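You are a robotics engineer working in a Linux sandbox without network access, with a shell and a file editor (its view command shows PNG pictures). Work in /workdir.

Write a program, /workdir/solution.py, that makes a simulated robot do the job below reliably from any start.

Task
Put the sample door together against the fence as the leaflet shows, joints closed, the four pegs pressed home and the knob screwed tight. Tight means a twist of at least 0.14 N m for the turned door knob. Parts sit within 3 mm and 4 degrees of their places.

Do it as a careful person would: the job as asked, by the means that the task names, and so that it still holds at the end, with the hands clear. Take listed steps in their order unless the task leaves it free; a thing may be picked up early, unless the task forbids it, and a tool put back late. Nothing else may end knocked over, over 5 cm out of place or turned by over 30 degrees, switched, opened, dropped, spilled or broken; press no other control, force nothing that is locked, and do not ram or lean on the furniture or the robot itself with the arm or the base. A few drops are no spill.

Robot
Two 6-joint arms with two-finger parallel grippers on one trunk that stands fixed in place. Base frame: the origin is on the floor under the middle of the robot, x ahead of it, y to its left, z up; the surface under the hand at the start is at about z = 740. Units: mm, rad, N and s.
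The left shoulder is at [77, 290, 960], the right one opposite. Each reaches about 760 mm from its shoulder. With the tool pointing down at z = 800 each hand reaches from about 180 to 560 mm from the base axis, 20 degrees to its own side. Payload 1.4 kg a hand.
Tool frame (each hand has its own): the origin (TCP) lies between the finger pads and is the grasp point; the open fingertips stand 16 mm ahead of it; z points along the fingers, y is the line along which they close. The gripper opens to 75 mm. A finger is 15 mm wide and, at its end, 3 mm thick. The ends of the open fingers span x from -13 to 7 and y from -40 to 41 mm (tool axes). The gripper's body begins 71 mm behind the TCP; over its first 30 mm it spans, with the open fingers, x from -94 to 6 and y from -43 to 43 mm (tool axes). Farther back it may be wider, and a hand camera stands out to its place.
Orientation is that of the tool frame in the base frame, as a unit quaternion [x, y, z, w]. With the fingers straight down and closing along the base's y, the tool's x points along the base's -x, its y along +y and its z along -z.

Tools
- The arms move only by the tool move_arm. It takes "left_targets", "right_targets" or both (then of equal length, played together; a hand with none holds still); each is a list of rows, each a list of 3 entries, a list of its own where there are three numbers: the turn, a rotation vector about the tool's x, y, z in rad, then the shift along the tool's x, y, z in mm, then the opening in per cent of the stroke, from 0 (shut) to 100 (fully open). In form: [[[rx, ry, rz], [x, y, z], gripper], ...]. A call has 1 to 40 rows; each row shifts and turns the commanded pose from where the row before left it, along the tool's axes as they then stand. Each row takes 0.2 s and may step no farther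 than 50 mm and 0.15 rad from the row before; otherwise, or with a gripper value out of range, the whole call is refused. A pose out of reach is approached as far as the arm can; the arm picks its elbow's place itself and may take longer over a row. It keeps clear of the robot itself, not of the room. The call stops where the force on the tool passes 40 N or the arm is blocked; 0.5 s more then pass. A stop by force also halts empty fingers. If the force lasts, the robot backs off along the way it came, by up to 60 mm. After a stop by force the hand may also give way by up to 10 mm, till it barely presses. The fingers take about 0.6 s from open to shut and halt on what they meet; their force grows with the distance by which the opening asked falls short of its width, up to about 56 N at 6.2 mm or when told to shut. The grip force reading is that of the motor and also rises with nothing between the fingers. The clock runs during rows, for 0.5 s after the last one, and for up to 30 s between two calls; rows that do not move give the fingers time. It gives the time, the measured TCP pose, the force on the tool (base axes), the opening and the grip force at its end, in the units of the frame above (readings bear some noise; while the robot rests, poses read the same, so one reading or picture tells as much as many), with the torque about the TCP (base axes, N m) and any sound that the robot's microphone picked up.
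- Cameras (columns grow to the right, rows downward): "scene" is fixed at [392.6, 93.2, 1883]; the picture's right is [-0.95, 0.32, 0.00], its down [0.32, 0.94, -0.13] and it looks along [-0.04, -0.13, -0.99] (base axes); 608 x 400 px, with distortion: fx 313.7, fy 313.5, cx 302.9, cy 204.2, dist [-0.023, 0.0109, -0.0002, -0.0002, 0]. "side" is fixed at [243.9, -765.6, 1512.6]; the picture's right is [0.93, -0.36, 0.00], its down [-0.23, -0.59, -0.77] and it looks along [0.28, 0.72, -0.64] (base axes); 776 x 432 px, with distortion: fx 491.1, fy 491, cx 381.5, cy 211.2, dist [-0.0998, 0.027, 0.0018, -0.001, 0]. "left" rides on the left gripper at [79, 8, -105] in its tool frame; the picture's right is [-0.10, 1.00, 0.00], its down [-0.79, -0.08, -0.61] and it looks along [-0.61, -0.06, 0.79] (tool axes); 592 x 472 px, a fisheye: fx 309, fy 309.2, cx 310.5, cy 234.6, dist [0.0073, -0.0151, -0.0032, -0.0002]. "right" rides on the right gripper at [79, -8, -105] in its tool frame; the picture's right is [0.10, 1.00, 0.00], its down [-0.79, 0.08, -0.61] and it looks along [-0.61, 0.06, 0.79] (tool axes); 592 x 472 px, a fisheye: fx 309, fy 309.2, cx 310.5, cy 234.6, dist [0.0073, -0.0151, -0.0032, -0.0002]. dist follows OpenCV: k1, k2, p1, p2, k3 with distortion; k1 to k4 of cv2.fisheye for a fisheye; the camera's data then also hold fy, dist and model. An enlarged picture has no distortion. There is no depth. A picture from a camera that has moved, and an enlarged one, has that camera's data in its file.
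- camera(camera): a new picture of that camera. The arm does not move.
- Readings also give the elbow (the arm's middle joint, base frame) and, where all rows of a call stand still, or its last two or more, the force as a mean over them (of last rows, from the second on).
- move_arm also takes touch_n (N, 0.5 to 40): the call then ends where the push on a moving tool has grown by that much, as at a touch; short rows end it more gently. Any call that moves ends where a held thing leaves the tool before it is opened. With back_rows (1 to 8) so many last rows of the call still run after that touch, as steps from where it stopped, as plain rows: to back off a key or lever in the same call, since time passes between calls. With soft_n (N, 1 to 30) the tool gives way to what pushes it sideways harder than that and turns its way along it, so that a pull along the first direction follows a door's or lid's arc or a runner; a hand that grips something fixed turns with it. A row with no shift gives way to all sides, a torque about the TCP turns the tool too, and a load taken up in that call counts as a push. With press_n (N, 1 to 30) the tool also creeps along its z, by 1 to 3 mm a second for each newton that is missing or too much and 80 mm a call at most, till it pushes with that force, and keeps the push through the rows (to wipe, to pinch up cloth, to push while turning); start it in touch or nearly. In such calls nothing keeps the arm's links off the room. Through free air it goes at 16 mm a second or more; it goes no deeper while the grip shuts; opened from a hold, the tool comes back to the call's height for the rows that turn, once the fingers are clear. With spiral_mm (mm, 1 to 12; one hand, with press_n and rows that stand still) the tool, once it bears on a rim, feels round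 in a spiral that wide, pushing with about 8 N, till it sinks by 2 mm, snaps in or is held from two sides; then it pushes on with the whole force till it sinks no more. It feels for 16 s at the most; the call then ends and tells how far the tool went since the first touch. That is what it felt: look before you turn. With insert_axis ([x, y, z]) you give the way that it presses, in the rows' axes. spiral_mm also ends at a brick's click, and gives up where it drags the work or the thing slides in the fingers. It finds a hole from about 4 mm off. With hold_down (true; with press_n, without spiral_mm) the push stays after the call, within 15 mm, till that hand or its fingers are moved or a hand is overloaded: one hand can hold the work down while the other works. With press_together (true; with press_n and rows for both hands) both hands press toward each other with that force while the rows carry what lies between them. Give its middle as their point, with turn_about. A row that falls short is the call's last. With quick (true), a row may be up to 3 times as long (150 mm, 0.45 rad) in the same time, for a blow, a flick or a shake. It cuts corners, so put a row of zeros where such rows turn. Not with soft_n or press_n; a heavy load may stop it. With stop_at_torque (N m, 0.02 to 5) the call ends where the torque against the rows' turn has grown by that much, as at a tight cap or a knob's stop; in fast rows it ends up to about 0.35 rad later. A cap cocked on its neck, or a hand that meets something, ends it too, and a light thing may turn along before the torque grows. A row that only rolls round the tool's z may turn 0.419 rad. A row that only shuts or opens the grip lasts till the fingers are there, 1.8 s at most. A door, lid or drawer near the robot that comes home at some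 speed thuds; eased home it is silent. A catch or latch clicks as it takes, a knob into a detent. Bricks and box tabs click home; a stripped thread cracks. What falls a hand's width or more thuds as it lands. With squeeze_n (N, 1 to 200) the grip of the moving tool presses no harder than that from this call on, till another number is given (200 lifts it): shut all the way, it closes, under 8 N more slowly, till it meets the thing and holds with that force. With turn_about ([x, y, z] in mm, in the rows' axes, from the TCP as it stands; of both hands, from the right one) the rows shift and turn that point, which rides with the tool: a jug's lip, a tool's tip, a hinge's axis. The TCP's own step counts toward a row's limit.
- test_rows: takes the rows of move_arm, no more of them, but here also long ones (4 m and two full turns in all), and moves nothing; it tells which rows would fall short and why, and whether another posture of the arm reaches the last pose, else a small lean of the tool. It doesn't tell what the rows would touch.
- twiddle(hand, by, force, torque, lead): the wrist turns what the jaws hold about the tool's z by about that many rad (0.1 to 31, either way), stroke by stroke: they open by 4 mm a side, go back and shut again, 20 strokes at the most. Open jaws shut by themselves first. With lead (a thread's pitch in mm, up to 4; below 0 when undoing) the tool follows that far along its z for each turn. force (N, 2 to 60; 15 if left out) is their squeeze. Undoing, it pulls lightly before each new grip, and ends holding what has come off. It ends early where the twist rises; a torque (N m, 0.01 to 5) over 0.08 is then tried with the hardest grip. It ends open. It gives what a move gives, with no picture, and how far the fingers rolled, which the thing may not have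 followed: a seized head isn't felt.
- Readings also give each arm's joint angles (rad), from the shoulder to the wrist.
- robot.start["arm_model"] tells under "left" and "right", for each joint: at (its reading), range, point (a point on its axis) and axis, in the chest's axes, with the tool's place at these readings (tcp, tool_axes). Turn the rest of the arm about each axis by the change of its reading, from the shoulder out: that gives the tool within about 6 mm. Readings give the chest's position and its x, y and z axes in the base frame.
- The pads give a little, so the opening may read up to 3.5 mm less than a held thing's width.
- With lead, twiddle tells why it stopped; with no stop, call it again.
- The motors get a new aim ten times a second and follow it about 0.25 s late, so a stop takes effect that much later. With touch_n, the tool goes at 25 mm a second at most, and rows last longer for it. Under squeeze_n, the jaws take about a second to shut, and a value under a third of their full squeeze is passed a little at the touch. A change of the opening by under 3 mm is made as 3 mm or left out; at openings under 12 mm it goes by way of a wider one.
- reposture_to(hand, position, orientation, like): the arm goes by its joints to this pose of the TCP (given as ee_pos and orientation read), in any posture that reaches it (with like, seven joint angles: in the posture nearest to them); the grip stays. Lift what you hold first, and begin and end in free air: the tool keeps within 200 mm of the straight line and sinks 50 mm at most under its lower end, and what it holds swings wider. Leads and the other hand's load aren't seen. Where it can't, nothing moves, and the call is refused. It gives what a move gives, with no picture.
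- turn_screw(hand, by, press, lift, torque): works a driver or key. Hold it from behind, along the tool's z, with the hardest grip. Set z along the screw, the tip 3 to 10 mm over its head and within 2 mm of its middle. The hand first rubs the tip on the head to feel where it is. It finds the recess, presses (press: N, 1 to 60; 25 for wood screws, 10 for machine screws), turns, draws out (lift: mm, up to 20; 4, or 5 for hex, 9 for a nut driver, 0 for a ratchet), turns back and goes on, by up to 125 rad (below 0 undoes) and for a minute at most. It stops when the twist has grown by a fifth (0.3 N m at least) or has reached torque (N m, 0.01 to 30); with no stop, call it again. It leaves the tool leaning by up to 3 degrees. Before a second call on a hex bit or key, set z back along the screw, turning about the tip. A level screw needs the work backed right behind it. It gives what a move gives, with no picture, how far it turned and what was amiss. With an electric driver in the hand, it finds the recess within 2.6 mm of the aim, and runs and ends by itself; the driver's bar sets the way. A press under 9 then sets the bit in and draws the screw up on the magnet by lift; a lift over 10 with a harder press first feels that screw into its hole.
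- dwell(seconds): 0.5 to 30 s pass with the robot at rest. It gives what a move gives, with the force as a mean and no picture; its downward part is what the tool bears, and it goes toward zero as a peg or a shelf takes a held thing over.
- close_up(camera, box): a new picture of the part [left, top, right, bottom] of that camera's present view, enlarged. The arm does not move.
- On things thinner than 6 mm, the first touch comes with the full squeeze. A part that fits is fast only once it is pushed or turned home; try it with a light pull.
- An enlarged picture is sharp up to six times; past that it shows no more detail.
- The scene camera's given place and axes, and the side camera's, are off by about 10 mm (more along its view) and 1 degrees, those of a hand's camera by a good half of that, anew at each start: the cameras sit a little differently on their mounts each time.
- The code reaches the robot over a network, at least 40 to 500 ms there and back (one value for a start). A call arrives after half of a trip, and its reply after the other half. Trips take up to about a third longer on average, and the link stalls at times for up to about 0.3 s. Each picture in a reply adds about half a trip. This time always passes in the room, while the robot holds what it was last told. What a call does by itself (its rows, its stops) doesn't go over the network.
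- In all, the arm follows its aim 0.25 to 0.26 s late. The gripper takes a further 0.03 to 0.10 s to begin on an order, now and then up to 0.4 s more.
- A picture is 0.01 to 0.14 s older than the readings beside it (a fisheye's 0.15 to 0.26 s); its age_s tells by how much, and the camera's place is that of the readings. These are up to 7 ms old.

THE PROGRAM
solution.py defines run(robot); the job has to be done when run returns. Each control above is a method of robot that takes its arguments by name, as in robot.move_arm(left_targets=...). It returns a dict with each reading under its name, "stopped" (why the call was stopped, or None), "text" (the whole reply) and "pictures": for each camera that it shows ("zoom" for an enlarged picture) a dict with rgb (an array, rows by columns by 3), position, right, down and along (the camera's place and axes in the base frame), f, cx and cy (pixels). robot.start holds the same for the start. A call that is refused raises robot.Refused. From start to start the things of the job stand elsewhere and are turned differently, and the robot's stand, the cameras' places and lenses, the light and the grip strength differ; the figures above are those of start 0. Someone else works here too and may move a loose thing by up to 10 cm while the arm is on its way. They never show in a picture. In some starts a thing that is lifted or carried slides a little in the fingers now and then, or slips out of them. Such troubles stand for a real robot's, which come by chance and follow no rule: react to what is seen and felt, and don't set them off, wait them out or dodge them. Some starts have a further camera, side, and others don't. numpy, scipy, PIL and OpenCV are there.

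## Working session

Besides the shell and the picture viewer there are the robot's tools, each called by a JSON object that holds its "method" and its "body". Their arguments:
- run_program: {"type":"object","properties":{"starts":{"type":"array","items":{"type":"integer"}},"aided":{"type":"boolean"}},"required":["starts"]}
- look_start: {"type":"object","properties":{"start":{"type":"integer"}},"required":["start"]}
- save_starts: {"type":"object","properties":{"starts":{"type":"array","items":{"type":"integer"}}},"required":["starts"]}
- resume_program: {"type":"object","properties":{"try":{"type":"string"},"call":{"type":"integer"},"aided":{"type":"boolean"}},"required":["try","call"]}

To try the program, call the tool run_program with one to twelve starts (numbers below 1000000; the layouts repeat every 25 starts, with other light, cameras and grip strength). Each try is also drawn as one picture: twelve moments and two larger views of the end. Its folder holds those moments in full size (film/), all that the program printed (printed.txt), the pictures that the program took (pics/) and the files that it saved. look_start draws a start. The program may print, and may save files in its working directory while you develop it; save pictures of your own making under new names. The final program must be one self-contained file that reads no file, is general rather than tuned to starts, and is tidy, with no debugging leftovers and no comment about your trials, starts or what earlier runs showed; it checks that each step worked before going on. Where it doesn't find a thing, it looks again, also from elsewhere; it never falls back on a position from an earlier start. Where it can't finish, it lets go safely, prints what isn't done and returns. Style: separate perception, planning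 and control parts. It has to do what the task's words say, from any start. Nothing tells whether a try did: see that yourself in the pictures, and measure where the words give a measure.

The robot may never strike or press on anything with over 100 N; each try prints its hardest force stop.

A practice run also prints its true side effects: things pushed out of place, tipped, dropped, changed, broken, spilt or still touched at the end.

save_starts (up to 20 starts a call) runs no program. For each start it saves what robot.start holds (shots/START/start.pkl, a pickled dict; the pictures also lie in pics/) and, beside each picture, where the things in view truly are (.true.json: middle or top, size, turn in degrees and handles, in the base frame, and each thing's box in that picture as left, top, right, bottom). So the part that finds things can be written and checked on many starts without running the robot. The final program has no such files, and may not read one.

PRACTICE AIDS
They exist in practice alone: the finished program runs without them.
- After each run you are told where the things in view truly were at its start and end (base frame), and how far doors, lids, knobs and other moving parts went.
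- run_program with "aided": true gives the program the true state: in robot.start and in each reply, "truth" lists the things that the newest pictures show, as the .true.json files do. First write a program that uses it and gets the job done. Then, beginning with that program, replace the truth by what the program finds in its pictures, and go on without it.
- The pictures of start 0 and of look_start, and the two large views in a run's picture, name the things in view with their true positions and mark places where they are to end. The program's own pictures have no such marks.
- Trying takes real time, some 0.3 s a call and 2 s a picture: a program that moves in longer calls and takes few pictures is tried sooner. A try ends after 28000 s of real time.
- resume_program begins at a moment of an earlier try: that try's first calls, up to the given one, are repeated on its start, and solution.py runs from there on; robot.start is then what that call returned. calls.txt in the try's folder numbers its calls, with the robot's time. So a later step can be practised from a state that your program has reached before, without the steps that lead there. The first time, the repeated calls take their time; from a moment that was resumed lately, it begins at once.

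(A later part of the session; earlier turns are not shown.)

```bash
cd /workdir && cat src/35_search.py src/40_planning.py
```

```text
# ----------------------------------------------------------------------------
# Perception: finding things
# ----------------------------------------------------------------------------

LOOSE_PARTS = {"grooved stile": 1, "tongued stile": 1, "rail": 2, "board": 4, "knob": 1, "peg": 4}
SEARCH_HALF = KIT_HALF + (130, 150)
FOUND = 0.4
FIXED_CAMERA = np.diag(spread(0.01, 0.001) ** 2)


def level_doubt(shift, turn_deg):
    """The doubt of a thing that is known to stand squarely on something level."""
    return spread(shift, turn_deg, 0.05, 0.03)


def ground(bodies, points):
    """The height of whatever lies highest at these places."""
    sky = np.array([0, 0, 5e4])
    rays = unit(points.reshape(-1, 3) * (1, 1, 0) - sky)
    reach = cast(bodies, sky, rays)[0]
    return np.maximum(sky[2] + reach * rays[:, 2], -KIT_HEIGHT).reshape(points.shape[:-1])


def resting(kind, x, y, yaw, bodies):
    """How a thing with its middle over (x, y) would lie on the kit, the table and these bodies."""
    shape = SHAPES[kind]
    if kind not in FLAT_PARTS:
        height = float(ground(bodies, np.array([x, y, 0.0])))
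        return Body(kind, flat(x, y, yaw, height), level_doubt(3, 0.01))
    sole = shape.corners[shape.corners[:, 2] < 0.1]
    xs, ys = (np.linspace(low, high, int((high - low) / 6) + 2) for low, high in zip(sole.min(0)[:2], sole.max(0)[:2]))
    sole = np.array(box(xs, ys, (0,))) - (0, 0, THICKNESS / 2)
    rolls, pitches = np.radians(np.arange(-39, 40, 3)), np.radians(np.arange(-12, 12.1, 1.5))
    leans = [(a, b, 0) for a in rolls for b in pitches] if len(xs) > len(ys) else [(b, a, 0) for a in rolls for b in pitches]
    turns = rotation((0, 0, yaw)) @ rotation(leans)
    points = np.einsum("kij,nj->kni", turns, sole) + (x, y, 0)
    heights = (ground(bodies, points) - points[..., 2]).max(axis=1)
    best = np.argmin(heights + np.linalg.norm(leans, axis=1))
    place = pose((x, y, heights[best]), turns[best]) @ pose((0, 0, -THICKNESS / 2))
    near_edge = abs(np.max(np.abs((x, y)) - KIT_HALF)) < 6
    sure = lean_of(place) < 0.01 and not near_edge
    return Body(kind, place, level_doubt(3, 2) if sure else spread(4, 3, 4, 9))


def plan_view(views, bodies, material, height, cell):
    """A map from above of where the views show a material that none of the bodies accounts for."""
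    xs, ys = (np.arange(-half, half, cell) for half in SEARCH_HALF)
    points = np.stack(np.meshgrid(xs, ys, [height], indexing="ij"), axis=-1).reshape(-1, 3)
    total, count = np.zeros(len(points)), np.full(len(points), 1e-6)
    for view in views:
        pixels = view.pixels(points)
        shown = np.flatnonzero(view.shows(pixels))
        belief = sample(view.belief[material], pixels[shown])
        likely = belief > 0.1
        eye = view.pose[:3, 3]
        met = cast(bodies + view.riders, eye, unit(points[shown[likely]] - eye))[2]
        belief[likely] *= ~np.isin(met, (material, BLACK))
        total[shown] += belief
        count[shown] += 1
    return (total / count).reshape(len(xs), len(ys)).astype(np.float32)


def stencil(shape, place, cell, border):
    """Weights that take the mean over a shape's outline from above, less the mean of a border round it."""
    half = int((np.linalg.norm(shape.high - shape.low) / 2 + border) / cell) + 2
    inside = np.zeros((2 * half + 1,) * 2, np.uint8)
    for solid in shape.solids:
        corners = (carry(place, solid.corners)[:, 1::-1] / cell + half) * 16
        cv2.fillConvexPoly(inside, cv2.convexHull(corners.round().astype(np.int32)), 1, shift=4)
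    away = cv2.distanceTransform(1 - inside, cv2.DIST_L2, 3) * cell
    rim = (away > 0.3 * border) & (away <= border)
    return (inside / inside.sum() - rim / rim.sum()).astype(np.float32)


def peaks(chart, cell, shape, lying, yaws, border, count):
    """The best places (score, x, y, yaw) for a shape on a map."""
    scores = np.array([cv2.filter2D(chart, -1, stencil(shape, flat(0, 0, yaw) @ lying, cell, border),
                                    borderType=cv2.BORDER_CONSTANT) for yaw in yaws])
    best = scores.max(axis=0)
    found = []
    for _ in range(count):
        i, j = np.unravel_index(best.argmax(), best.shape)
        found.append((best[i, j], i * cell - SEARCH_HALF[0], j * cell - SEARCH_HALF[1], yaws[scores[:, i, j].argmax()]))
        cv2.circle(best, (int(j), int(i)), int(25 / cell), -1.0, -1)
    return found


def find_kit(picture, guess):
    """A view of the kit from a fixed camera, found from a guess of the kit's pose in the base frame."""
    kit = Body("kit", np.eye(4))
    view = View(picture, inverse(guess) @ stated_pose(picture), np.diag(spread(20, 1.0) ** 2))
    view.balance([kit])
    chart = sum(plan_view([view], [], material, 0, 5) for material in (FELT, PINE, CEDAR))
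    score, x, y, yaw = peaks(chart, 5, kit.shape, np.eye(4), np.radians(np.arange(-20, 21, 2)), 25, 1)[0]
    view.move(inverse(flat(x, y, yaw)) @ view.pose)
    view.balance([kit])
    view.covariance = about_origin(view.pose, np.diag(spread(6, 1.0, 12, 1.0) ** 2))
    Fit(view, [kit], [kit], {}, (5, 4, 3, 2))
    return view if score > 0.3 else None


def about_origin(place, covariance):
    """The covariance of a pose that rides on a frame with the given covariance."""
    lever = np.vstack([motion(place[None, :3, 3], np.zeros(3))[0], np.eye(6)[3:]])
    return lever @ covariance @ lever.T + FIXED_CAMERA


def examine(view, bodies, body):
    """Fit one body to a view whose camera is known. Tells how well it fits, from 0 to 1."""
    covariance, view.covariance = view.covariance, FIXED_CAMERA
    everything = bodies + view.riders + [body] * (body not in bodies)
    prior = body.pose
    place_body(view, everything, body)
    fit = Fit(view, everything, [body], {body: prior}, (4, 3, 2))
    view.covariance = covariance
    return fit.shares[body] * math.sqrt(standing_out(view, everything, body) or 0.0)


def clearest(views, point):
    return min(views, key=lambda view: np.max(np.abs(view.pixels(point) / view.size - 0.5)))


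def reversed_body(body):
    """A flat part turned end for end in its place."""
    return Body(body.kind, body.pose @ flat(0, 0, math.pi), body.doubt)


def guesses(views, bodies, kind, count):
    """Poses in which a missing thing may lie, by the outline of its colour."""
    shape = SHAPES[kind]
    material = shape.solids[0].material
    yaws = np.radians(np.arange(0, 180, 5))
    if kind in FLAT_PARTS:
        chart = plan_view(views, bodies, material, THICKNESS - 4, 2.5)
        for score, x, y, yaw in peaks(chart, 2.5, shape, np.eye(4), yaws, 12, count):
            if score > 0.25:
                options = [resting(kind, x, y, yaw, bodies[:1])]
                if any(overlap(options[0], other) for other in bodies[1:]):
                    options.append(resting(kind, x, y, yaw, bodies))
                yield options + [reversed_body(option) for option in options]
        return
    chart = plan_view(views, bodies, material, shape.high[0], 1.5)
    lying = pose((0, 0, shape.high[0]), rotation((0, math.pi / 2, 0))) @ pose(-shape.middle)
    for score, x, y, yaw in peaks(chart, 1.5, shape, lying, yaws[::3], 8, count):
        if score > 0.2:
            eye = clearest(views, np.array([x, y, 0])).pose[:3, 3]
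            foot = eye + (np.array([x, y, shape.high[0]]) - eye) * (eye[2] - shape.middle[2]) / (eye[2] - shape.high[0])
            upright = resting(kind, foot[0], foot[1], 0, bodies)
            height = float(ground(bodies, np.array([x, y, 0.0])))
            yield [upright] + [Body(kind, flat(x, y, yaw + turn, height) @ lying, spread(2.5, 8))
                               for turn in (0, math.pi)]


def overlap(body, other):
    """Whether two bodies claim the same room."""
    if np.linalg.norm(body.middle - other.middle) < 6:
        return True
    core = body.middle + 0.6 * (carry(body.pose, body.shape.points) - body.middle)
    return depth_in(other, core).max() > 2


def search(views, bodies, kind, missing):
    """Find up to so many things of a kind that the bodies don't account for."""
    rated = []
    for options in guesses(views, bodies, kind, missing + 2):
        view = clearest(views, options[0].middle)
        rated.append(max(((examine(view, bodies, body), body) for body in options), key=lambda pair: pair[0]))
    found = []
    for score, body in sorted(rated, key=lambda pair: -pair[0]):
        if score > FOUND and not any(overlap(body, other) for other in found):
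            found.append(body)
    return found[:missing]

# ----------------------------------------------------------------------------
# Planning: grips
# ----------------------------------------------------------------------------

DOWN = np.diag([-1.0, 1.0, -1.0])
FINGERTIP = 16.0
STROKE = 75.0
TRAVEL_HEIGHT = 50.0
FINGER_ROOM = 8.0
JOINT_ROOM = 0.06
HAND_CORNERS = np.array(box((-94, 6), both(43), (-71, -101)) + box((60, 100), both(30), (-90, -125)), float)


def pointing(x, y, z, yaw, tilt):
    """A tool pose with the fingertips over (x, y) and z above the ground, swung forward by tilt."""
    turn = rotation((0, 0, yaw)) @ rotation((0, -tilt, 0)) @ DOWN
    return pose((x, y, z + 6.5 * abs(math.sin(tilt))), turn) @ pose((0, 0, -FINGERTIP))


def raised(place, height):
    return shifted(place, z=height)


def levelled(place):
    """A flat part's pose, tipped level about its middle."""
    middle = carry(place, (0, 0, THICKNESS / 2))
    return flat(*middle[:2], yaw_of(place), middle[2] - THICKNESS / 2)


def clamped(kind, hold):
    """How a part lies in the hand once the pads have shut on it: square to them and midway between."""
    if kind in FLAT_PARTS:
        axis = hold[:3, np.abs(hold[1, :2]).argmax()]
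        turn = rotation(np.cross(axis * np.sign(axis[1]), (0, 1, 0)))
    else:
        turn = rotation(np.cross(hold[:3, 2], unit(hold[:3, 2] * (1, 0, 1))))
    middle = SHAPES[kind].middle
    return pose(carry(hold, middle) * (1, 0, 1), turn @ hold[:3, :3]) @ pose(-middle)


class Grip:
    """A way to hold or push a part: the tool's pose in the part's frame, the opening to come with and a cost."""

    def __init__(self, tool, width, cost, room=FINGER_ROOM):
        self.tool = tool
        self.width = width
        self.opening = width + 2 * room
        self.cost = cost


@functools.lru_cache(maxsize=None)
def flat_grips(kind, offsets=(0, -25, 25, -50, 50), tilts=(0, 10, 20, 30, 40), height=3, room=FINGER_ROOM):
    """Grips across a flat part, along its length and with the hand leaning along it."""
    shape = SHAPES[kind]
    size = shape.high - shape.low
    along = 0.0 if size[0] > size[1] else math.pi / 2
    return [Grip(flat(*shape.middle[:2], yaw) @ pointing(offset + 7 * math.tan(tilt), 0, height, 0, tilt),
                 size[:2].min(), (offset / 45) ** 2 + 2 * (tilt - 0.1) ** 2 + (height - 3 + FINGER_ROOM - room) / 3, room)
            for yaw, offset, tilt in itertools.product((along, along + math.pi), offsets, np.radians(tilts))]


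def awkward_grips(part):
    """Shallow and narrow grips for a flat part that is hemmed in, rolled with it if it leans."""
    tipped = inverse(levelled(part.pose)) @ part.pose
    grips = []
    for share in (0,) if is_level(part) else (0, 0.5, 1):
        for height, room in itertools.product((3, 6, 9), (8, 5, 3.5)):
            for grip in flat_grips(part.kind, (0, -35, 35, -65, 65), (0, 20, 35), height, room):
                tool = blend(pose((0, 0, 9)), tipped @ pose((0, 0, 9)), share) @ pose((0, 0, -9)) @ grip.tool
                section = carry(inverse(tool) @ tipped, part.shape.points)
                section = section[np.abs(section[:, 0]) < 12]
                across = section[section[:, 2] < FINGERTIP - 2, 1]
                if len(across) and np.ptp(across) > np.ptp(section[:, 1]) - 6:
                    centred = tool @ pose((0, (section[:, 1].max() + section[:, 1].min()) / 2, 0))
                    grips.append(Grip(centred, np.ptp(section[:, 1]), grip.cost + 2 * lean_of(tipped) * (1 - share), room))
    return grips


@functools.lru_cache(maxsize=None)
def round_grips(kind, tilts):
    """Grips on the top of a peg, which leave its foot free to enter a hole, or round the head of the knob."""
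    grips = []
    for yaw, tilt in itertools.product(np.radians((0, -30, 30, -60, 60, -90, 90)), np.radians(tilts)):
        if kind == "peg":
            tool, width = pointing(2.3 - 6.1 * math.cos(tilt), 0, 21, 0, tilt), 8
        else:
            tool, width = pointing(8.5 * math.sin(tilt), 0, 20.5 - 8.5 * math.cos(tilt) - 6.5 * math.sin(tilt), 0, tilt), 31
        grips.append(Grip(flat(0, 0, yaw) @ tool, width, yaw ** 2 + tilt ** 2))
    return grips


def usual_grips(kind):
    return flat_grips(kind) if kind in FLAT_PARTS else round_grips(kind, (0, 10, 20, 28, 35))


@functools.lru_cache(maxsize=None)
def pushers(kind, side):
    """Ways to set the fingers against a flat part's +x or -x side: nearly shut on a rail's tenon, else wide open."""
    part = Body(kind, np.eye(4))
    aside, opening, tilts = (1, 12.0, (28, 35, 42)) if kind == "rail" else (0, STROKE, (15, 25, 32, 40))
    grips = []
    for yaw, tilt in itertools.product((0, math.pi), np.radians(tilts)):
        tool = pointing(side * (part.shape.high[0] + 30), aside, 4.5, yaw, tilt)
        fingers = carry(tool, finger_shape(opening).points)
        fingers = fingers[fingers[:, 2] < THICKNESS]
        way = next(way for way in np.arange(0, 60, 0.25) if depth_in(part, fingers - (side * way, 0, 0)).max() > 0)
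        grips.append(Grip(shifted(tool, x=-side * way), opening, 3 * (tilt - 0.55) ** 2, room=0))
    return grips


@functools.lru_cache(maxsize=None)
def tenon_grips(side):
    """Ways to take the tenon at a rail's +x or -x end between the fingertips."""
    return [Grip(pointing(side * 91, 1, 4, math.pi * (side > 0), tilt), 24, 3 * (tilt - 0.45) ** 2, room=13)
            for tilt in np.radians((20, 27, 35))]


# ----------------------------------------------------------------------------
# Planning: which hand, which grip and by way of where
# ----------------------------------------------------------------------------

LANE = Body("lane", np.eye(4), shape=Shape([Solid(box((-165, FENCE_X), both(142), (-20, 40)), UNKNOWN)], step=500))


def room(points, bodies):
    """At least how far points lie from all these bodies."""
    centre = points.mean(axis=0)
    reach = np.linalg.norm(points - centre, axis=1).max() + 15
    near = [body for body in bodies
            if np.linalg.norm(body.middle - centre) < reach + np.linalg.norm(body.shape.high - body.shape.low) / 2]
    return min([15.0, points[:, 2].min() + KIT_HEIGHT] + [-depth_in(body, points).max() for body in near])


def outline_of(kind, place):
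    """Points round a part, at a height where they meet the other things on the mat."""
    return carry(place, SHAPES[kind].points[::5] * (1, 1, 0) + (0, 0, 13.5))


def hand_fits(tool, opening, bodies):
    fingers = carry(tool, finger_shape(float(round(opening))).points[::3])
    return room(fingers, bodies) > 1.5 and room(carry(tool, HAND_CORNERS), bodies) > 10


def grip_frame(arm, kind, place):
    """The frame that a part's grips are given in: level for a flat part, facing the arm for a round one that stands."""
    if kind in FLAT_PARTS:
        return levelled(place)
    return flat(*place[:2, 3], arm.calibration.bearing(place), place[2, 3]) if is_upright(place) else place


def strain(arm, kind, grips, places):
    """For each grip and place, a cost that grows as the joints near their ends, there or above it."""
    tools = np.array([grip_frame(arm, kind, place) for place in places]) @ np.array([grip.tool for grip in grips])[:, None]
    high = tools.copy()
    high[..., 2, 3] += TRAVEL_HEIGHT
    margins = arm.calibration.margins(np.array([tools, high]).reshape(-1, 4, 4)).reshape(2, *tools.shape[:2]).min(axis=0)
    costs = np.where(margins > JOINT_ROOM, 0.1 / np.maximum(margins, JOINT_ROOM) ** 1.3, np.inf)
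    return costs + np.array([[grip.cost] for grip in grips]) + 0.4 * arm.parked


class Planner:
    """Chooses hands, grips and places for what the bench shows."""

    def __init__(self, arms, bench):
        self.arms = arms
        self.bench = bench

    def way(self, part, grips, places, arms=None):
        """The arm and grip that serve best at all these poses of a part, with room for the fingers; None if none does."""
        bodies = self.bench.others(part)
        rated = [(cost, arm, grip) for arm in (arms or self.arms) if grips
                 for cost, grip in zip(strain(arm, part.kind, grips, places).max(axis=1), grips) if cost < np.inf]
        for _, arm, grip in sorted(rated, key=lambda option: option[0]):
            if all(hand_fits(grip_frame(arm, part.kind, place) @ grip.tool, grip.opening, bodies) for place in places):
                return arm, grip
        return None

    def free_places(self, part, aside):
        """Poses in which a part lies well on the mat with room all round it; aside means out of the door's way."""
        bodies = self.bench.others(part) + [LANE] * aside
        yaws = np.radians((0, 90, 180, 270) if part.kind in FLAT_PARTS else (0,))
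        places = []
        for x, y, yaw in itertools.product(range(-120, 101, 20), range(-390, 391, 30), yaws):
            points = outline_of(part.kind, flat(x, y, yaw))
            if np.all(np.abs(points[:, :2]) < KIT_HALF - 4) and room(points, bodies) > 13:
                places.append(flat(x, y, yaw))
        return places

    def leg(self, kind, arms, grips, ends, places):
        """For each place, the least cost of carrying a part between it and the ends in one grip."""
        costs = [np.full(len(places), np.inf)]
        for arm in arms:
            at_ends = strain(arm, kind, grips, ends).max(axis=1) if ends else np.zeros(len(grips))
            best = [index for index in np.argsort(at_ends)[:12] if at_ends[index] < np.inf]
            if best:
                costs += list(np.maximum(strain(arm, kind, [grips[index] for index in best], places), at_ends[best, None]))
        return np.min(costs, axis=0)

    def stopover(self, part, goal, aside, holder=None):
        """Where to set a part down so that it can go on to its goal: the arm, the grip and the place; None if nowhere."""
        if holder:
            arms, grips, starts = [holder], [Grip(inverse(holder.hold), holder.opening, 0)], []
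        else:
            arms, grips, starts = self.arms, usual_grips(part.kind), [part.pose]
        places = self.free_places(part, aside)
        if not places:
            return None
        total = self.leg(part.kind, arms, grips, starts, places)
        total += np.minimum(self.leg(part.kind, self.arms, goal.grips, goal.places, places), 50)
        total += [sum(np.linalg.norm(gap(place, end)[:3]) for end in (part.pose, *goal.places[:1])) / 600 for place in places]
        for index in np.argsort(total)[:15]:
            way = self.way(part, grips, [*starts, places[index]], arms) if total[index] < np.inf else None
            if way:
                return *way, places[index]
        return None

    def fetch(self, part, goal, aside=False):
        """How to pick a part up: the arm, the grip and whether that grip serves at the goal; None if it can't be done."""
        if is_level(part):
            way = None if aside else self.way(part, goal.grips, [part.pose, *goal.places])
            if way:
                return *way, True
            way = self.stopover(part, goal, aside)
            if way:
                return *way[:2], False
        way = self.way(part, awkward_grips(part) if part.kind in FLAT_PARTS else [], [part.pose])
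        return way and (*way, False)

    def drag(self, part, goal):
        """Where to draw a board or stile that lies out of reach: its side to draw by and the place; None if nowhere."""
        side = 1 if part.pose[0, 0] > 0 else -1
        best = None
        for distance in range(20, 141, 20):
            place = part.pose @ flat(-side * distance, 0)
            points = outline_of(part.kind, place)
            if room(points, self.bench.others(part)) < 6 or points[:, 0].min() < -KIT_HALF[0]:
                break
            if self.way(part, flat_grips(part.kind), [place]):
                best = side, place
                if self.way(part, flat_grips(part.kind, tilts=(0, 10, 20, 30)), [shifted(place, x=20), *goal.places]):
                    break
        return best


# ----------------------------------------------------------------------------
# Planning: the door
# ----------------------------------------------------------------------------

class Goal:
    """The poses in which a part has to be held, and the grips that will do for that."""

    def __init__(self, places, grips):
        self.places = places
        self.grips = grips


class Slot:
    """Where a flat part belongs. It is set down at the entry and pushed along x; at the mouth it meets the frame."""

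    def __init__(self, name, kind, place, entry, mouth):
        self.name = name
        self.kind = kind
        self.place = place
        self.entry = shifted(place, x=entry - place[0, 3])
        self.mouth = mouth
        self.rear = -1 if place[0, 0] > 0 else 1
        self.goal = Goal([self.entry], flat_grips(kind))

    def lacking(self, part):
        """How far a part is short of its place."""
        return self.place[0, 3] - part.pose[0, 3]

    def has_on_track(self, part):
        off = gap(self.place, part.pose)
        return (part.kind == self.kind and is_level(part) and np.all(np.abs(off[1:]) < spread(10, 8, 3)[1:])
                and self.entry[0, 3] - 15 < part.pose[0, 3] < self.place[0, 3] + 6)


SLOTS = [Slot("the grooved stile", "grooved stile", flat(112, 0), 76, 84),
         Slot("the right rail", "rail", flat(21, -111), -11, -3),
         Slot("the left rail", "rail", flat(21, 111, math.pi), -11, -3),
         *(Slot(f"board {number + 1}", "board", flat(75 - 36 * number, 0), -103, -62) for number in range(4)),
         Slot("the tongued stile", "tongued stile", flat(-70, 0), -103, -93)]
GROOVED, RAILS, BOARDS, TONGUED = SLOTS[0], SLOTS[1:3], SLOTS[3:7], SLOTS[7]
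HOLES = [(slot, side) for slot in (GROOVED, TONGUED) for side in both(1)]


class Door:
    """Tells from the bench how far the door has got."""

    def __init__(self, bench):
        self.bench = bench

    def filled(self):
        """The part in each slot, or on its way in, up to the first empty slot."""
        parts = {}
        for slot in SLOTS:
            found = [part for part in self.bench.parts if slot.has_on_track(part) and part not in parts.values()]
            if not found:
                break
            parts[slot] = min(found, key=slot.lacking)
        return parts

    def loose(self):
        placed = [*self.filled().values(), *self.bench.fastened]
        return [part for part in self.bench.parts if part not in placed]

    def strays(self):
        """Loose parts that are in the door's way, or that lean on another part. The highest come first."""
        def leaning(part):
            others = self.bench.others(part, self.bench.kit)
            return not is_level(part) and room(carry(part.pose, part.shape.points), others) < 2 < part.middle[2] - 9
        found = [part for part in self.loose() if leaning(part) or depth_in(LANE, carry(part.pose, part.shape.points)).max() > 0]
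        return sorted(found, key=lambda part: -part.middle[2])

    def tenon(self, slot, part, end):
        """The middle of the tip of a rail's front (1) or rear (-1) tenon."""
        return carry(part.pose, (-end * slot.rear * 99, 1, THICKNESS / 2))

    def middle_line(self, slot):
        """The y along which a slot's part has to come in."""
        parts = self.filled()
        if slot in RAILS and GROOVED in parts:
            return slot.place[1, 3] + parts[GROOVED].pose[1, 3]
        if slot is not GROOVED and all(rail in parts for rail in RAILS):
            return np.mean([self.tenon(rail, parts[rail], -1)[1] for rail in RAILS])
        return slot.place[1, 3]

    def entry(self, slot):
        return shifted(slot.entry, y=self.middle_line(slot) - slot.entry[1, 3])

    def home(self, slot, part):
        """Where to push a part: to its place, but along its own line as long as it is short of the mouth."""
        stile = self.filled().get(GROOVED)
        if slot is TONGUED:
            return shifted(slot.place, y=self.middle_line(slot) if part.pose[0, 3] < slot.mouth else part.pose[1, 3])
        return slot.place if slot is GROOVED or stile is None else shifted(slot.place, y=stile.pose[1, 3])

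    def hole(self, slot, side, stile=None):
        """The top of a peg's hole, in a stile that is in its place unless it is given."""
        inset = HOLE_INSET if slot is TONGUED else -HOLE_INSET
        return pose(carry(stile.pose if stile else slot.place, (inset, side * HOLE_Y, THICKNESS)))

    def stud(self, stile=None):
        return pose(carry(stile.pose if stile else TONGUED.place, (0, 0, STUD_TOP)))

    def standing_at(self, kind, place):
        """The peg that stands in a hole, or the knob on the stud; None if there is none."""
        for part in self.bench.of_kind(kind):
            off = part.pose[:3, 3] - place[:3, 3]
            if is_upright(part.pose) and np.linalg.norm(off[:2]) < 6 and off[2] < -2:
                return part
        return None


class Seeker:
    """Where a hole or the stud may truly lie, relative to where it is seen."""

    CAPTURE = 0.85

    def __init__(self):
        self.spots = np.array(list(itertools.product(np.arange(-3, 3.1, 0.25), repeat=2)))
        self.chances = np.exp(-0.5 * np.square(self.spots / 0.8).sum(axis=1))

    def caught(self, offsets, blur):
        return ndtr((self.CAPTURE - np.linalg.norm(self.spots - offsets[..., None, :], axis=-1)) / blur)

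    def best(self):
        return self.spots[np.argmax(self.caught(self.spots, 0.5) @ self.chances)]

    def missed(self, offset):
        self.chances *= 1 - 0.9 * self.caught(offset, 0.25)
```

```bash
cd /workdir && cat src/50_arm.py
```

```text
# ----------------------------------------------------------------------------
# Control: the arms
# ----------------------------------------------------------------------------

JOINTS = [0, 1, 3, 4, 5, 6]
SHOULDER = 1
STIFFNESS = np.array([80.0, 80.0, 80.0, 10.0, 10.0, 10.0]) * 1000
FRICTION_LAG = np.radians([0.5, 1.8, 0.8, 1.0, 0.8, 0.8])
SLIP_NOISE = np.radians([0.1, 0.2, 0.3, 0.2, 0.15, 0.13])
SLIDING = np.radians([0.3, 0.15, 0.15, 0.15, 0.15, 0.15])
PLAY = np.radians(0.25)
WEIGHT_SAG = np.radians([0, 0.2, 0.2, 0.5, 0.5, 0.5])
USUAL_WEIGHTS = np.array([0, 8, 5, 0.6, 0, 0])
POSE_NOISE = spread(0.15, 0.1)
JOINT_NOISE = math.radians(0.03)
STRAIGHTEST_ELBOW = 0.6


class Chain:
    """An arm's kinematics, as the robot states them."""

    def __init__(self, start, side):
        model = start["arm_model"][side]
        chest = pose(start["chest position"], Rotation.from_matrix(np.transpose(start["chest axes"])).as_matrix())
        self.zero = np.array(model["at"])[JOINTS]
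        self.low, self.high = np.array(model["range"])[JOINTS].T
        self.low[2] = STRAIGHTEST_ELBOW - 0.1
        self.pivots = carry(chest, np.array(model["point"])[JOINTS])
        self.axes = unit(np.array(model["axis"])[JOINTS]) @ chest[:3, :3].T
        self.screws = np.zeros((6, 4, 4))
        self.screws[:, :3, :3] = np.cross(np.eye(3), self.axes[:, None])
        self.screws[:, :3, 3] = np.cross(self.pivots, self.axes)
        self.tool = chest @ pose(model["tcp"], Rotation.from_matrix(np.transpose(model["tool_axes"])).as_matrix())

    def frames(self, joints):
        """The tool's pose, and each joint's axis and a point on it. Takes one set of joints or many."""
        angles = (joints - self.zero)[..., None, None]
        steps = np.eye(4) + np.sin(angles) * self.screws + (1 - np.cos(angles)) * (self.screws @ self.screws)
        links = np.stack(list(itertools.accumulate(np.moveaxis(steps, -3, 0), np.matmul)), axis=-3)
        axes, pivots = (np.einsum("...nij,nj->...ni", links[..., :3, :3], items) for items in (self.axes, self.pivots))
        return links[..., -1, :, :] @ self.tool, axes, pivots + links[..., :3, 3]

    def place(self, joints):
        return self.frames(joints)[0]

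    def jacobian(self, joints, point=(0, 0, 0)):
        """How a point of the tool shifts, and how the tool turns, with each joint."""
        tool, axes, pivots = self.frames(joints)
        return np.vstack([np.cross(axes, carry(tool, point) - pivots).T, axes.T])

    def guess(self, targets):
        """Joints that head the arm and the hand about the right way for these poses."""
        def bearing(p):
            return np.arctan2(p[..., 1, 3] - self.pivots[0, 1], p[..., 0, 3] - self.pivots[0, 0])
        swing = bearing(targets) - bearing(self.tool)
        turn = targets[..., :3, :3] @ self.tool[:3, :3].T
        yaw = np.arctan2(turn[..., 1, 0] - turn[..., 0, 1], turn[..., 0, 0] + turn[..., 1, 1])
        joints = np.tile(self.zero, (*swing.shape, 1))
        joints[..., 0] += swing * np.sign(self.axes[0, 2])
        joints[..., 5] = wrap(joints[..., 5] + (yaw - swing) * np.sign(self.axes[5, 2]))
        return joints

    def solve(self, targets, joints):
        """The joints for one pose or many, from nearby ones; NaN where there are none."""
        for _ in range(20):
            tool, axes, pivots = self.frames(joints)
            turn = rotation_vector(targets[..., :3, :3] @ np.swapaxes(tool[..., :3, :3], -1, -2))
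            error = np.concatenate([targets[..., :3, 3] - tool[..., :3, 3], 200 * turn], axis=-1)
            missed = np.linalg.norm(error, axis=-1, keepdims=True) > 0.005
            if not missed.any():
                break
            slopes = np.concatenate([np.cross(axes, tool[..., None, :3, 3] - pivots), 200 * axes], axis=-1)
            step = np.linalg.solve(slopes @ np.swapaxes(slopes, -1, -2) + 4 * np.eye(6), slopes @ error[..., None])[..., 0]
            joints = joints + step / np.maximum(1, np.abs(step).max(axis=-1, keepdims=True) / 0.5)
        return np.where(missed, np.nan, joints)

    def margin(self, joints):
        """How far the joints are from their ends; below 0 if they are beyond them."""
        return np.nan_to_num(np.minimum(joints - self.low, self.high - joints).min(axis=-1), nan=-1.0)

    def weights(self, joints):
        """About how the arm's own weight loads each joint (N m)."""
        tool, axes, pivots = self.frames(joints)
        masses = np.array([0, 1.4, 1.0, 0.45, 0.4, 0.8])
        centres = (pivots + np.vstack([pivots[1:], tool[:3, 3]])) / 2
        return np.array([masses[j:] @ np.cross(centres[j:] - pivots[j], (0, 0, -0.00981)) @ axes[j] for j in range(6)])


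class Calibration:
    """Where an arm's tool truly is over the kit, learnt from its camera (a Kalman filter).

    The unknowns are the kit's pose, the tool's pose on the wrist, and for each
    joint an offset, its give under weight, its play and a passing error.
    """

    PASSING = np.radians([0.15, 0.1, 0.12, 0.15, 0.15, 0.15])

    def __init__(self, chain, kit):
        self.chain = chain
        self.kit = kit
        self.state = np.zeros(36)
        self.covariance = np.diag(np.concatenate([
            spread(20, 1.5, 2, 0.2), spread(4, 0.7), np.radians(np.full(6, 2.0)),
            (0.0001, 0.002, 0.002, 0.005, 0.01, 0.001), np.radians([0.25, 0.06, 0.08, 0.08, 0.08, 0.08]),
            self.PASSING]) ** 2)
        self.seen_at = chain.zero

    def kept(self, joints):
        """How much of the passing error is left this far from the last picture."""
        return math.exp(-np.linalg.norm(joints - self.seen_at) / 0.5)

    def factors(self, joints, play):
        return np.hstack([np.eye(6), np.diag(self.chain.weights(joints)), np.diag(play), np.eye(6) * self.kept(joints)])

    def frames(self):
        return nudge(self.kit, self.state[:6]), nudge(np.eye(4), self.state[6:12])

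    def tool(self, joints, play):
        kit, wrist = self.frames()
        return inverse(kit) @ self.chain.place(joints + self.factors(joints, play) @ self.state[12:]) @ wrist

    def true_joints(self, targets, near=None):
        kit, wrist = self.frames()
        targets = kit @ targets @ inverse(wrist)
        return self.chain.solve(targets, self.chain.guess(targets) if near is None else near)

    def joints(self, target, near, play):
        """The readings at which the tool truly has a pose; NaN if there are none."""
        true = self.true_joints(target, near)
        readings = true - self.factors(true, play) @ self.state[12:]
        return true - self.factors(readings, play) @ self.state[12:]

    def margins(self, targets):
        """How far the joints would be from their ends at each of many poses."""
        return self.chain.margin(self.true_joints(targets) - self.state[12:18])

    def bearing(self, place):
        """The yaw in which a place on the kit lies from the shoulder."""
        away = place[:3, 3] - carry(inverse(self.frames()[0]), self.chain.pivots[0])
        return math.atan2(away[1], away[0])

    def expect(self, joints, play, mount):
        """Get ready for a picture from here. Gives the camera's pose and its covariance."""
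        kept = self.kept(joints)
        self.state[30:] *= kept
        self.covariance[30:] *= kept
        self.covariance[:, 30:] *= kept
        self.covariance[30:, 30:] += np.diag(self.PASSING ** 2) * (1.2 - kept ** 2)
        self.seen_at = joints
        camera, state = self.tool(joints, play) @ mount, self.state
        self.slopes = np.empty((6, len(state)))
        for index, step in enumerate(1e-5 * np.eye(len(state))):
            self.state = state + step
            self.slopes[:, index] = gap(camera, self.tool(joints, play) @ mount) / 1e-5
        self.state, self.camera = state, camera
        return camera, self.slopes @ self.covariance @ self.slopes.T

    def learn(self, camera, covariance):
        """Take in what the picture made of the expected camera."""
        expected = self.slopes @ self.covariance @ self.slopes.T
        gain = self.covariance @ self.slopes.T @ np.linalg.inv(expected)
        self.state = self.state + gain @ gap(self.camera, camera)
        self.covariance = self.covariance - gain @ (expected - covariance) @ gain.T


class Lag:
    """By how much each joint stays behind its command (a Kalman filter).

    The unknowns are how far the robot's command lies from where it is thought to be,
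    each joint's bias and its lag from friction (both in part from the arm's weight).
    """

    def __init__(self, chain):
        self.chain = chain
        self.state = np.r_[np.zeros(18), FRICTION_LAG, np.zeros(6)]
        self.covariance = np.diag(np.r_[np.zeros(6), np.radians(np.full(6, 0.15)), WEIGHT_SAG, 0.25 * FRICTION_LAG,
                                        WEIGHT_SAG] ** 2)

    def factors(self, joints, direction):
        weights = self.chain.weights(joints)
        return np.hstack([np.eye(6), np.diag(weights), np.diag(direction),
                          np.diag(direction * (np.abs(weights) - USUAL_WEIGHTS))])

    def lead(self, joints, direction):
        return self.factors(joints, direction * np.ones(6)) @ self.state[6:]

    def twists(self, joints):
        _, axes, pivots = self.chain.frames(joints)
        return np.vstack([np.cross(pivots, axes).T, axes.T])

    def forget_command(self, joints, doubt):
        twists = self.twists(joints) * doubt
        self.covariance[:6] = self.covariance[:, :6] = 0
        self.covariance[:6, :6] = twists @ twists.T

    def learn(self, joints, lag, direction, way):
        """Take in the lag after a move, and give the correction for the commanded pose.

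        Direction tells which way each joint slid last (0 if it stuck). A lag
        that is far from the expected one comes from a touch and counts little.
        """
        self.covariance[6:12, 6:12] += np.eye(6) * math.radians(0.02 + 0.1 * min(way, 1.0)) ** 2
        rows = np.hstack([-np.linalg.inv(self.twists(joints)), self.factors(joints, direction)])
        noise = np.diag(np.where(direction != 0, SLIP_NOISE, FRICTION_LAG) ** 2)
        expected, surprise = rows @ self.covariance @ rows.T, lag - rows @ self.state
        oddness = surprise @ np.linalg.solve(expected + noise, surprise)
        gain = self.covariance @ rows.T @ np.linalg.inv(expected + noise * max(1.0, oddness / 20) ** 2)
        self.state = self.state + gain @ surprise
        self.covariance = self.covariance - gain @ rows @ self.covariance
        correction = pose(self.state[:3].copy(), rotation(self.state[3:6]))
        self.state[:6] = 0
        return correction


class Arm:
    """Moves one hand to true poses over the kit, in spite of soft joints with friction."""

    def __init__(self, robot, side):
        self.robot = robot
        self.side = side
        self.chain = Chain(robot.start, side)
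        self.lag = Lag(self.chain)
        self.play = np.zeros(6)
        self.joints = np.array(robot.start[f"{side}_joint angles"])[JOINTS]
        self.read(robot.start)
        self.find_command(SLIP_NOISE)
        self.grip = 100.0
        self.calibration = None
        self.stated_mount = inverse(self.reading) @ stated_pose(robot.start["pictures"][side])
        self.mount = None
        self.held = None
        self.hold = None
        self.parked = False

    def read(self, reply):
        """Take in a reply. The joints' coarse readings are refined by that of the tool's pose."""
        joints = np.array(reply[f"{self.side}_joint angles"])[JOINTS]
        tool = pose(reply[f"{self.side}_ee_pos"], Rotation.from_quat(reply[f"{self.side}_orientation"]).as_matrix())
        slopes = self.chain.jacobian(joints) / POSE_NOISE[:, None]
        joints += np.linalg.solve(slopes.T @ slopes + np.eye(6) / JOINT_NOISE ** 2,
                                  slopes.T @ (gap(self.chain.place(joints), tool) / POSE_NOISE))
        self.pass_through(joints)
        self.opening = reply[f"{self.side}_gripper_width"]
        self.reading = tool
        self.reply = reply

    def pass_through(self, joints):
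        self.play = np.clip(self.play + (joints - self.joints) / PLAY, -1, 1)
        self.joints = joints

    @property
    def tool(self):
        return self.calibration.tool(self.joints, self.play)

    @property
    def is_shut(self):
        return self.opening < 3

    @property
    def load(self):
        """The pose of what the hand holds."""
        return self.tool @ self.hold

    def joints_for(self, target, near=None):
        joints = self.calibration.joints(target, near, self.play)
        if self.chain.margin(joints) < 0:
            raise Trouble(f"the {self.side} arm can't reach {np.round(target[:3, 3])}")
        return joints

    def slopes(self, point):
        """How a point of the tool shifts over the kit, and how the tool turns, with each joint."""
        return twice(self.calibration.frames()[0][:3, :3].T) @ self.chain.jacobian(self.joints, point)

    def plunge(self, point):
        """Where a point of the tool goes for each mm of height as the shoulder alone turns."""
        way = self.slopes(point)[:3, SHOULDER]
        return way / way[2]

    def leaning(self, force, point):
        """By how much the joints have to be led so that a point of the tool pushes with a force."""
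        return self.slopes(point)[:3].T @ force / STIFFNESS

    def row(self, target):
        """The row that takes the command to a pose, rounded as the robot takes it."""
        step = inverse(self.commanded) @ target
        turn, shift = rotation_vector(step[:3, :3]).round(4), step[:3, 3].round(1)
        self.commanded = self.commanded @ pose(shift, rotation(turn))
        return [turn.tolist(), shift.tolist(), float(self.grip)]

    def send(self, commands, rest=0, **options):
        """Run through joint commands, one a row, and stand still for some more rows."""
        rows = []
        for command in commands:
            whole = gap(self.commanded, self.chain.place(command))
            count = int(max(np.linalg.norm(whole[:3]) / 40, np.linalg.norm(whole[3:]) / 0.13)) + 1
            rows += [self.row(self.chain.place(joints)) for joints in np.linspace(self.command, command, count + 1)[1:]]
            self.command = command
        rows += [[[0, 0, 0], [0, 0, 0], float(self.grip)]] * rest
        for first in range(0, len(rows), 40):
            self.read(self.robot.move_arm(**{f"{self.side}_targets": rows[first:first + 40]}, **options))
            trouble = self.reply["stopped"] or any("out of reach" in key for key in self.reply)
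            if trouble:
                self.find_command(2 * FRICTION_LAG)
                raise Trouble(f"the {self.side} arm stopped short: {self.reply['stopped'] or 'out of reach'}")
            if self.held and self.is_shut:
                raise Trouble(f"the {self.held.kind} has slipped out of the {self.side} hand")

    def find_command(self, doubt):
        """Where the robot has set the command by itself, take it to lie where the arm is."""
        self.command = self.joints + self.lag.lead(self.joints, 0)
        self.commanded = self.chain.place(self.command)
        self.lag.forget_command(self.joints, doubt)

    def take_over(self, reply):
        """Go on after a call in which the robot moved the hand by itself."""
        self.read(reply)
        self.find_command(2 * FRICTION_LAG)

    def run(self, path, rest=0, push=None):
        """Follow a path of joint readings. Each joint that is to move is led by its lag, the others rest in the middle.

        A move in touch has a push: by how much more the joints are led.
        """
        stops = np.vstack([self.joints, *path])
        directions = np.sign(np.diff(stops, axis=0)) * (np.abs(np.diff(stops, axis=0)) > 1e-5)
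        if len(path) > 1:
            path, directions = stops, np.vstack([directions[0], directions])
        self.send([joints + self.lag.lead(joints, direction) + (0 if push is None else push)
                   for joints, direction in zip(path, directions)], rest)
        moved = (self.joints - np.where(directions[-1] > 0, stops.min(axis=0), stops.max(axis=0))) * directions[-1]
        self.play = np.where(moved > 2 * PLAY, directions[-1], self.play)
        if push is None:
            slid, way = np.where(moved > SLIDING, directions[-1], 0), float(np.linalg.norm(self.joints - stops[0]))
            self.commanded = self.lag.learn(self.joints, self.command - self.joints, slid, way) @ self.commanded
            self.command = self.chain.solve(self.commanded, self.command)

    def swing(self, target, pace=30.0):
        """Go to a pose with the hand's height and lean kept even: straight with a load, else as the joints like best."""
        start, goal = self.tool, self.joints_for(target)
        count = int(1.3 * max(np.linalg.norm(gap(start, target)[:3]), 300 * np.abs(goal - self.joints).max()) / pace) + 3
        shares = np.arange(1, count + 1) / count
        leans = [pose((0, 0, end[2, 3]), rotation((0, 0, -heading(end))) @ end[:3, :3]) for end in (start, target)]
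        path = []
        for share in 0.3 * shares + 0.7 * (3 * shares ** 2 - 2 * shares ** 3):
            plain = self.joints + share * (goal - self.joints)
            tool = self.calibration.tool(plain, self.play)
            over = (blend(start, target, share) if self.held else tool)[:2, 3]
            even = self.calibration.joints(flat(*over, heading(tool)) @ blend(*leans, share), plain, self.play)
            path.append(even if self.chain.margin(even) > 0 else plain)
        self.run(path, rest=1)

    def line(self, target, pace=8.0, force=None, point=(0, 0, FINGERTIP)):
        """Move the tool straight to a pose, in touch with a force at one of its points."""
        start = self.tool
        whole = gap(start, target)
        count = int(max(np.linalg.norm(whole[:3]), 150 * np.linalg.norm(whole[3:])) / pace) + 1
        path = [self.joints]
        for share in np.arange(1, count + 1) / count:
            path.append(self.joints_for(blend(start, target, share), path[-1]))
        self.run(path[1:], 1, None if force is None else self.leaning(force, point))

    def dip(self, depth, point):
        """Lower a point of the tool by the shoulder alone. That way is exact, as no other joint slips."""
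        step = np.eye(6)[SHOULDER] * -depth / self.slopes(point)[2, SHOULDER]
        self.run([self.joints + step * share for share in (0.33, 0.67, 1)], 1, np.zeros(6))

    def roll(self, angle, force):
        """Turn the hand about its own axis by the last joint alone, as far as that goes, while it pushes."""
        way = np.sign(self.chain.axes[5] @ self.chain.tool[:3, 2])
        end = np.clip(self.joints[5] + way * angle, self.chain.low[5] + 0.15, self.chain.high[5] - 0.15)
        path = [np.r_[self.joints[:5], joint] for joint in np.linspace(self.joints[5], end, int(abs(angle) / 0.12) + 2)[1:]]
        self.run(path, 1, self.leaning(force, (0, 0, 0)))

    def relax(self):
        self.run([self.joints], 1, np.zeros(6))

    def error(self, target, point=(0, 0, 0)):
        """The step that would bring a point of the tool to where the target has it."""
        return gap(self.tool @ pose(point), target @ pose(point))

    def measure(self, tolerance, point, dipping):
        """Turns an error into shares of the tolerance. Before a dip, what counts sideways is where the dip would end."""
        scale = np.eye(6)
        if dipping:
            scale[:2, 2] = -self.plunge(point)[:2]
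        return scale / tolerance[:, None]

    def correction(self, error, measure, point):
        """The joint steps likeliest to bring an error within its tolerance. Each joint that moves adds its slip."""
        slopes, wanted = measure @ self.slopes(point), measure @ error
        options = []
        for chosen in np.array(list(itertools.product((False, True), repeat=6)))[1:]:
            step = np.zeros(6)
            step[chosen] = np.linalg.lstsq(slopes[:, chosen], wanted, rcond=None)[0]
            left = wanted - slopes @ step
            scatter = np.linalg.norm(slopes * SLIP_NOISE * np.where(chosen, 1, 0.15), axis=1)
            options.append((np.prod(ndtr((1 - left) / scatter) - ndtr((-1 - left) / scatter)), step))
        return max(options, key=lambda option: option[0])[1]

    def is_at(self, target, tolerance, point=(0, 0, 0), dipping=False):
        return np.abs(self.measure(tolerance, point, dipping) @ self.error(target, point)).max() <= 1

    def settle(self, target, tolerance, point=(0, 0, 0), dipping=False, tries=8):
        """Correct the pose till a point of the tool is within the tolerance, which widens a little with each try."""
        for attempt in range(tries):
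            if self.is_at(target, tolerance * (1 + 0.08 * attempt), point, dipping):
                return
            step = self.correction(self.error(target, point), self.measure(tolerance, point, dipping), point)
            self.run([self.joints + step], rest=1)
        error = self.error(target, point)
        if np.linalg.norm(error[:3]) > 5:
            raise Trouble(f"the {self.side} hand is held back by {error[:3].round()} mm")

    def set_opening(self, opening, **options):
        self.grip = float(np.clip(100 * opening / STROKE, 0, 100))
        self.send([], 2, **options)

    def picture(self):
        """A picture from the hand's camera, taken at rest."""
        for _ in range(3):
            picture = self.robot.camera(camera=self.side)["pictures"][self.side]
            drift = gap(self.reading, stated_pose(picture) @ inverse(self.stated_mount))
            if np.all(np.abs(drift) < spread(2, 0.6)):
                break
            self.send([], 1)
        return picture
```

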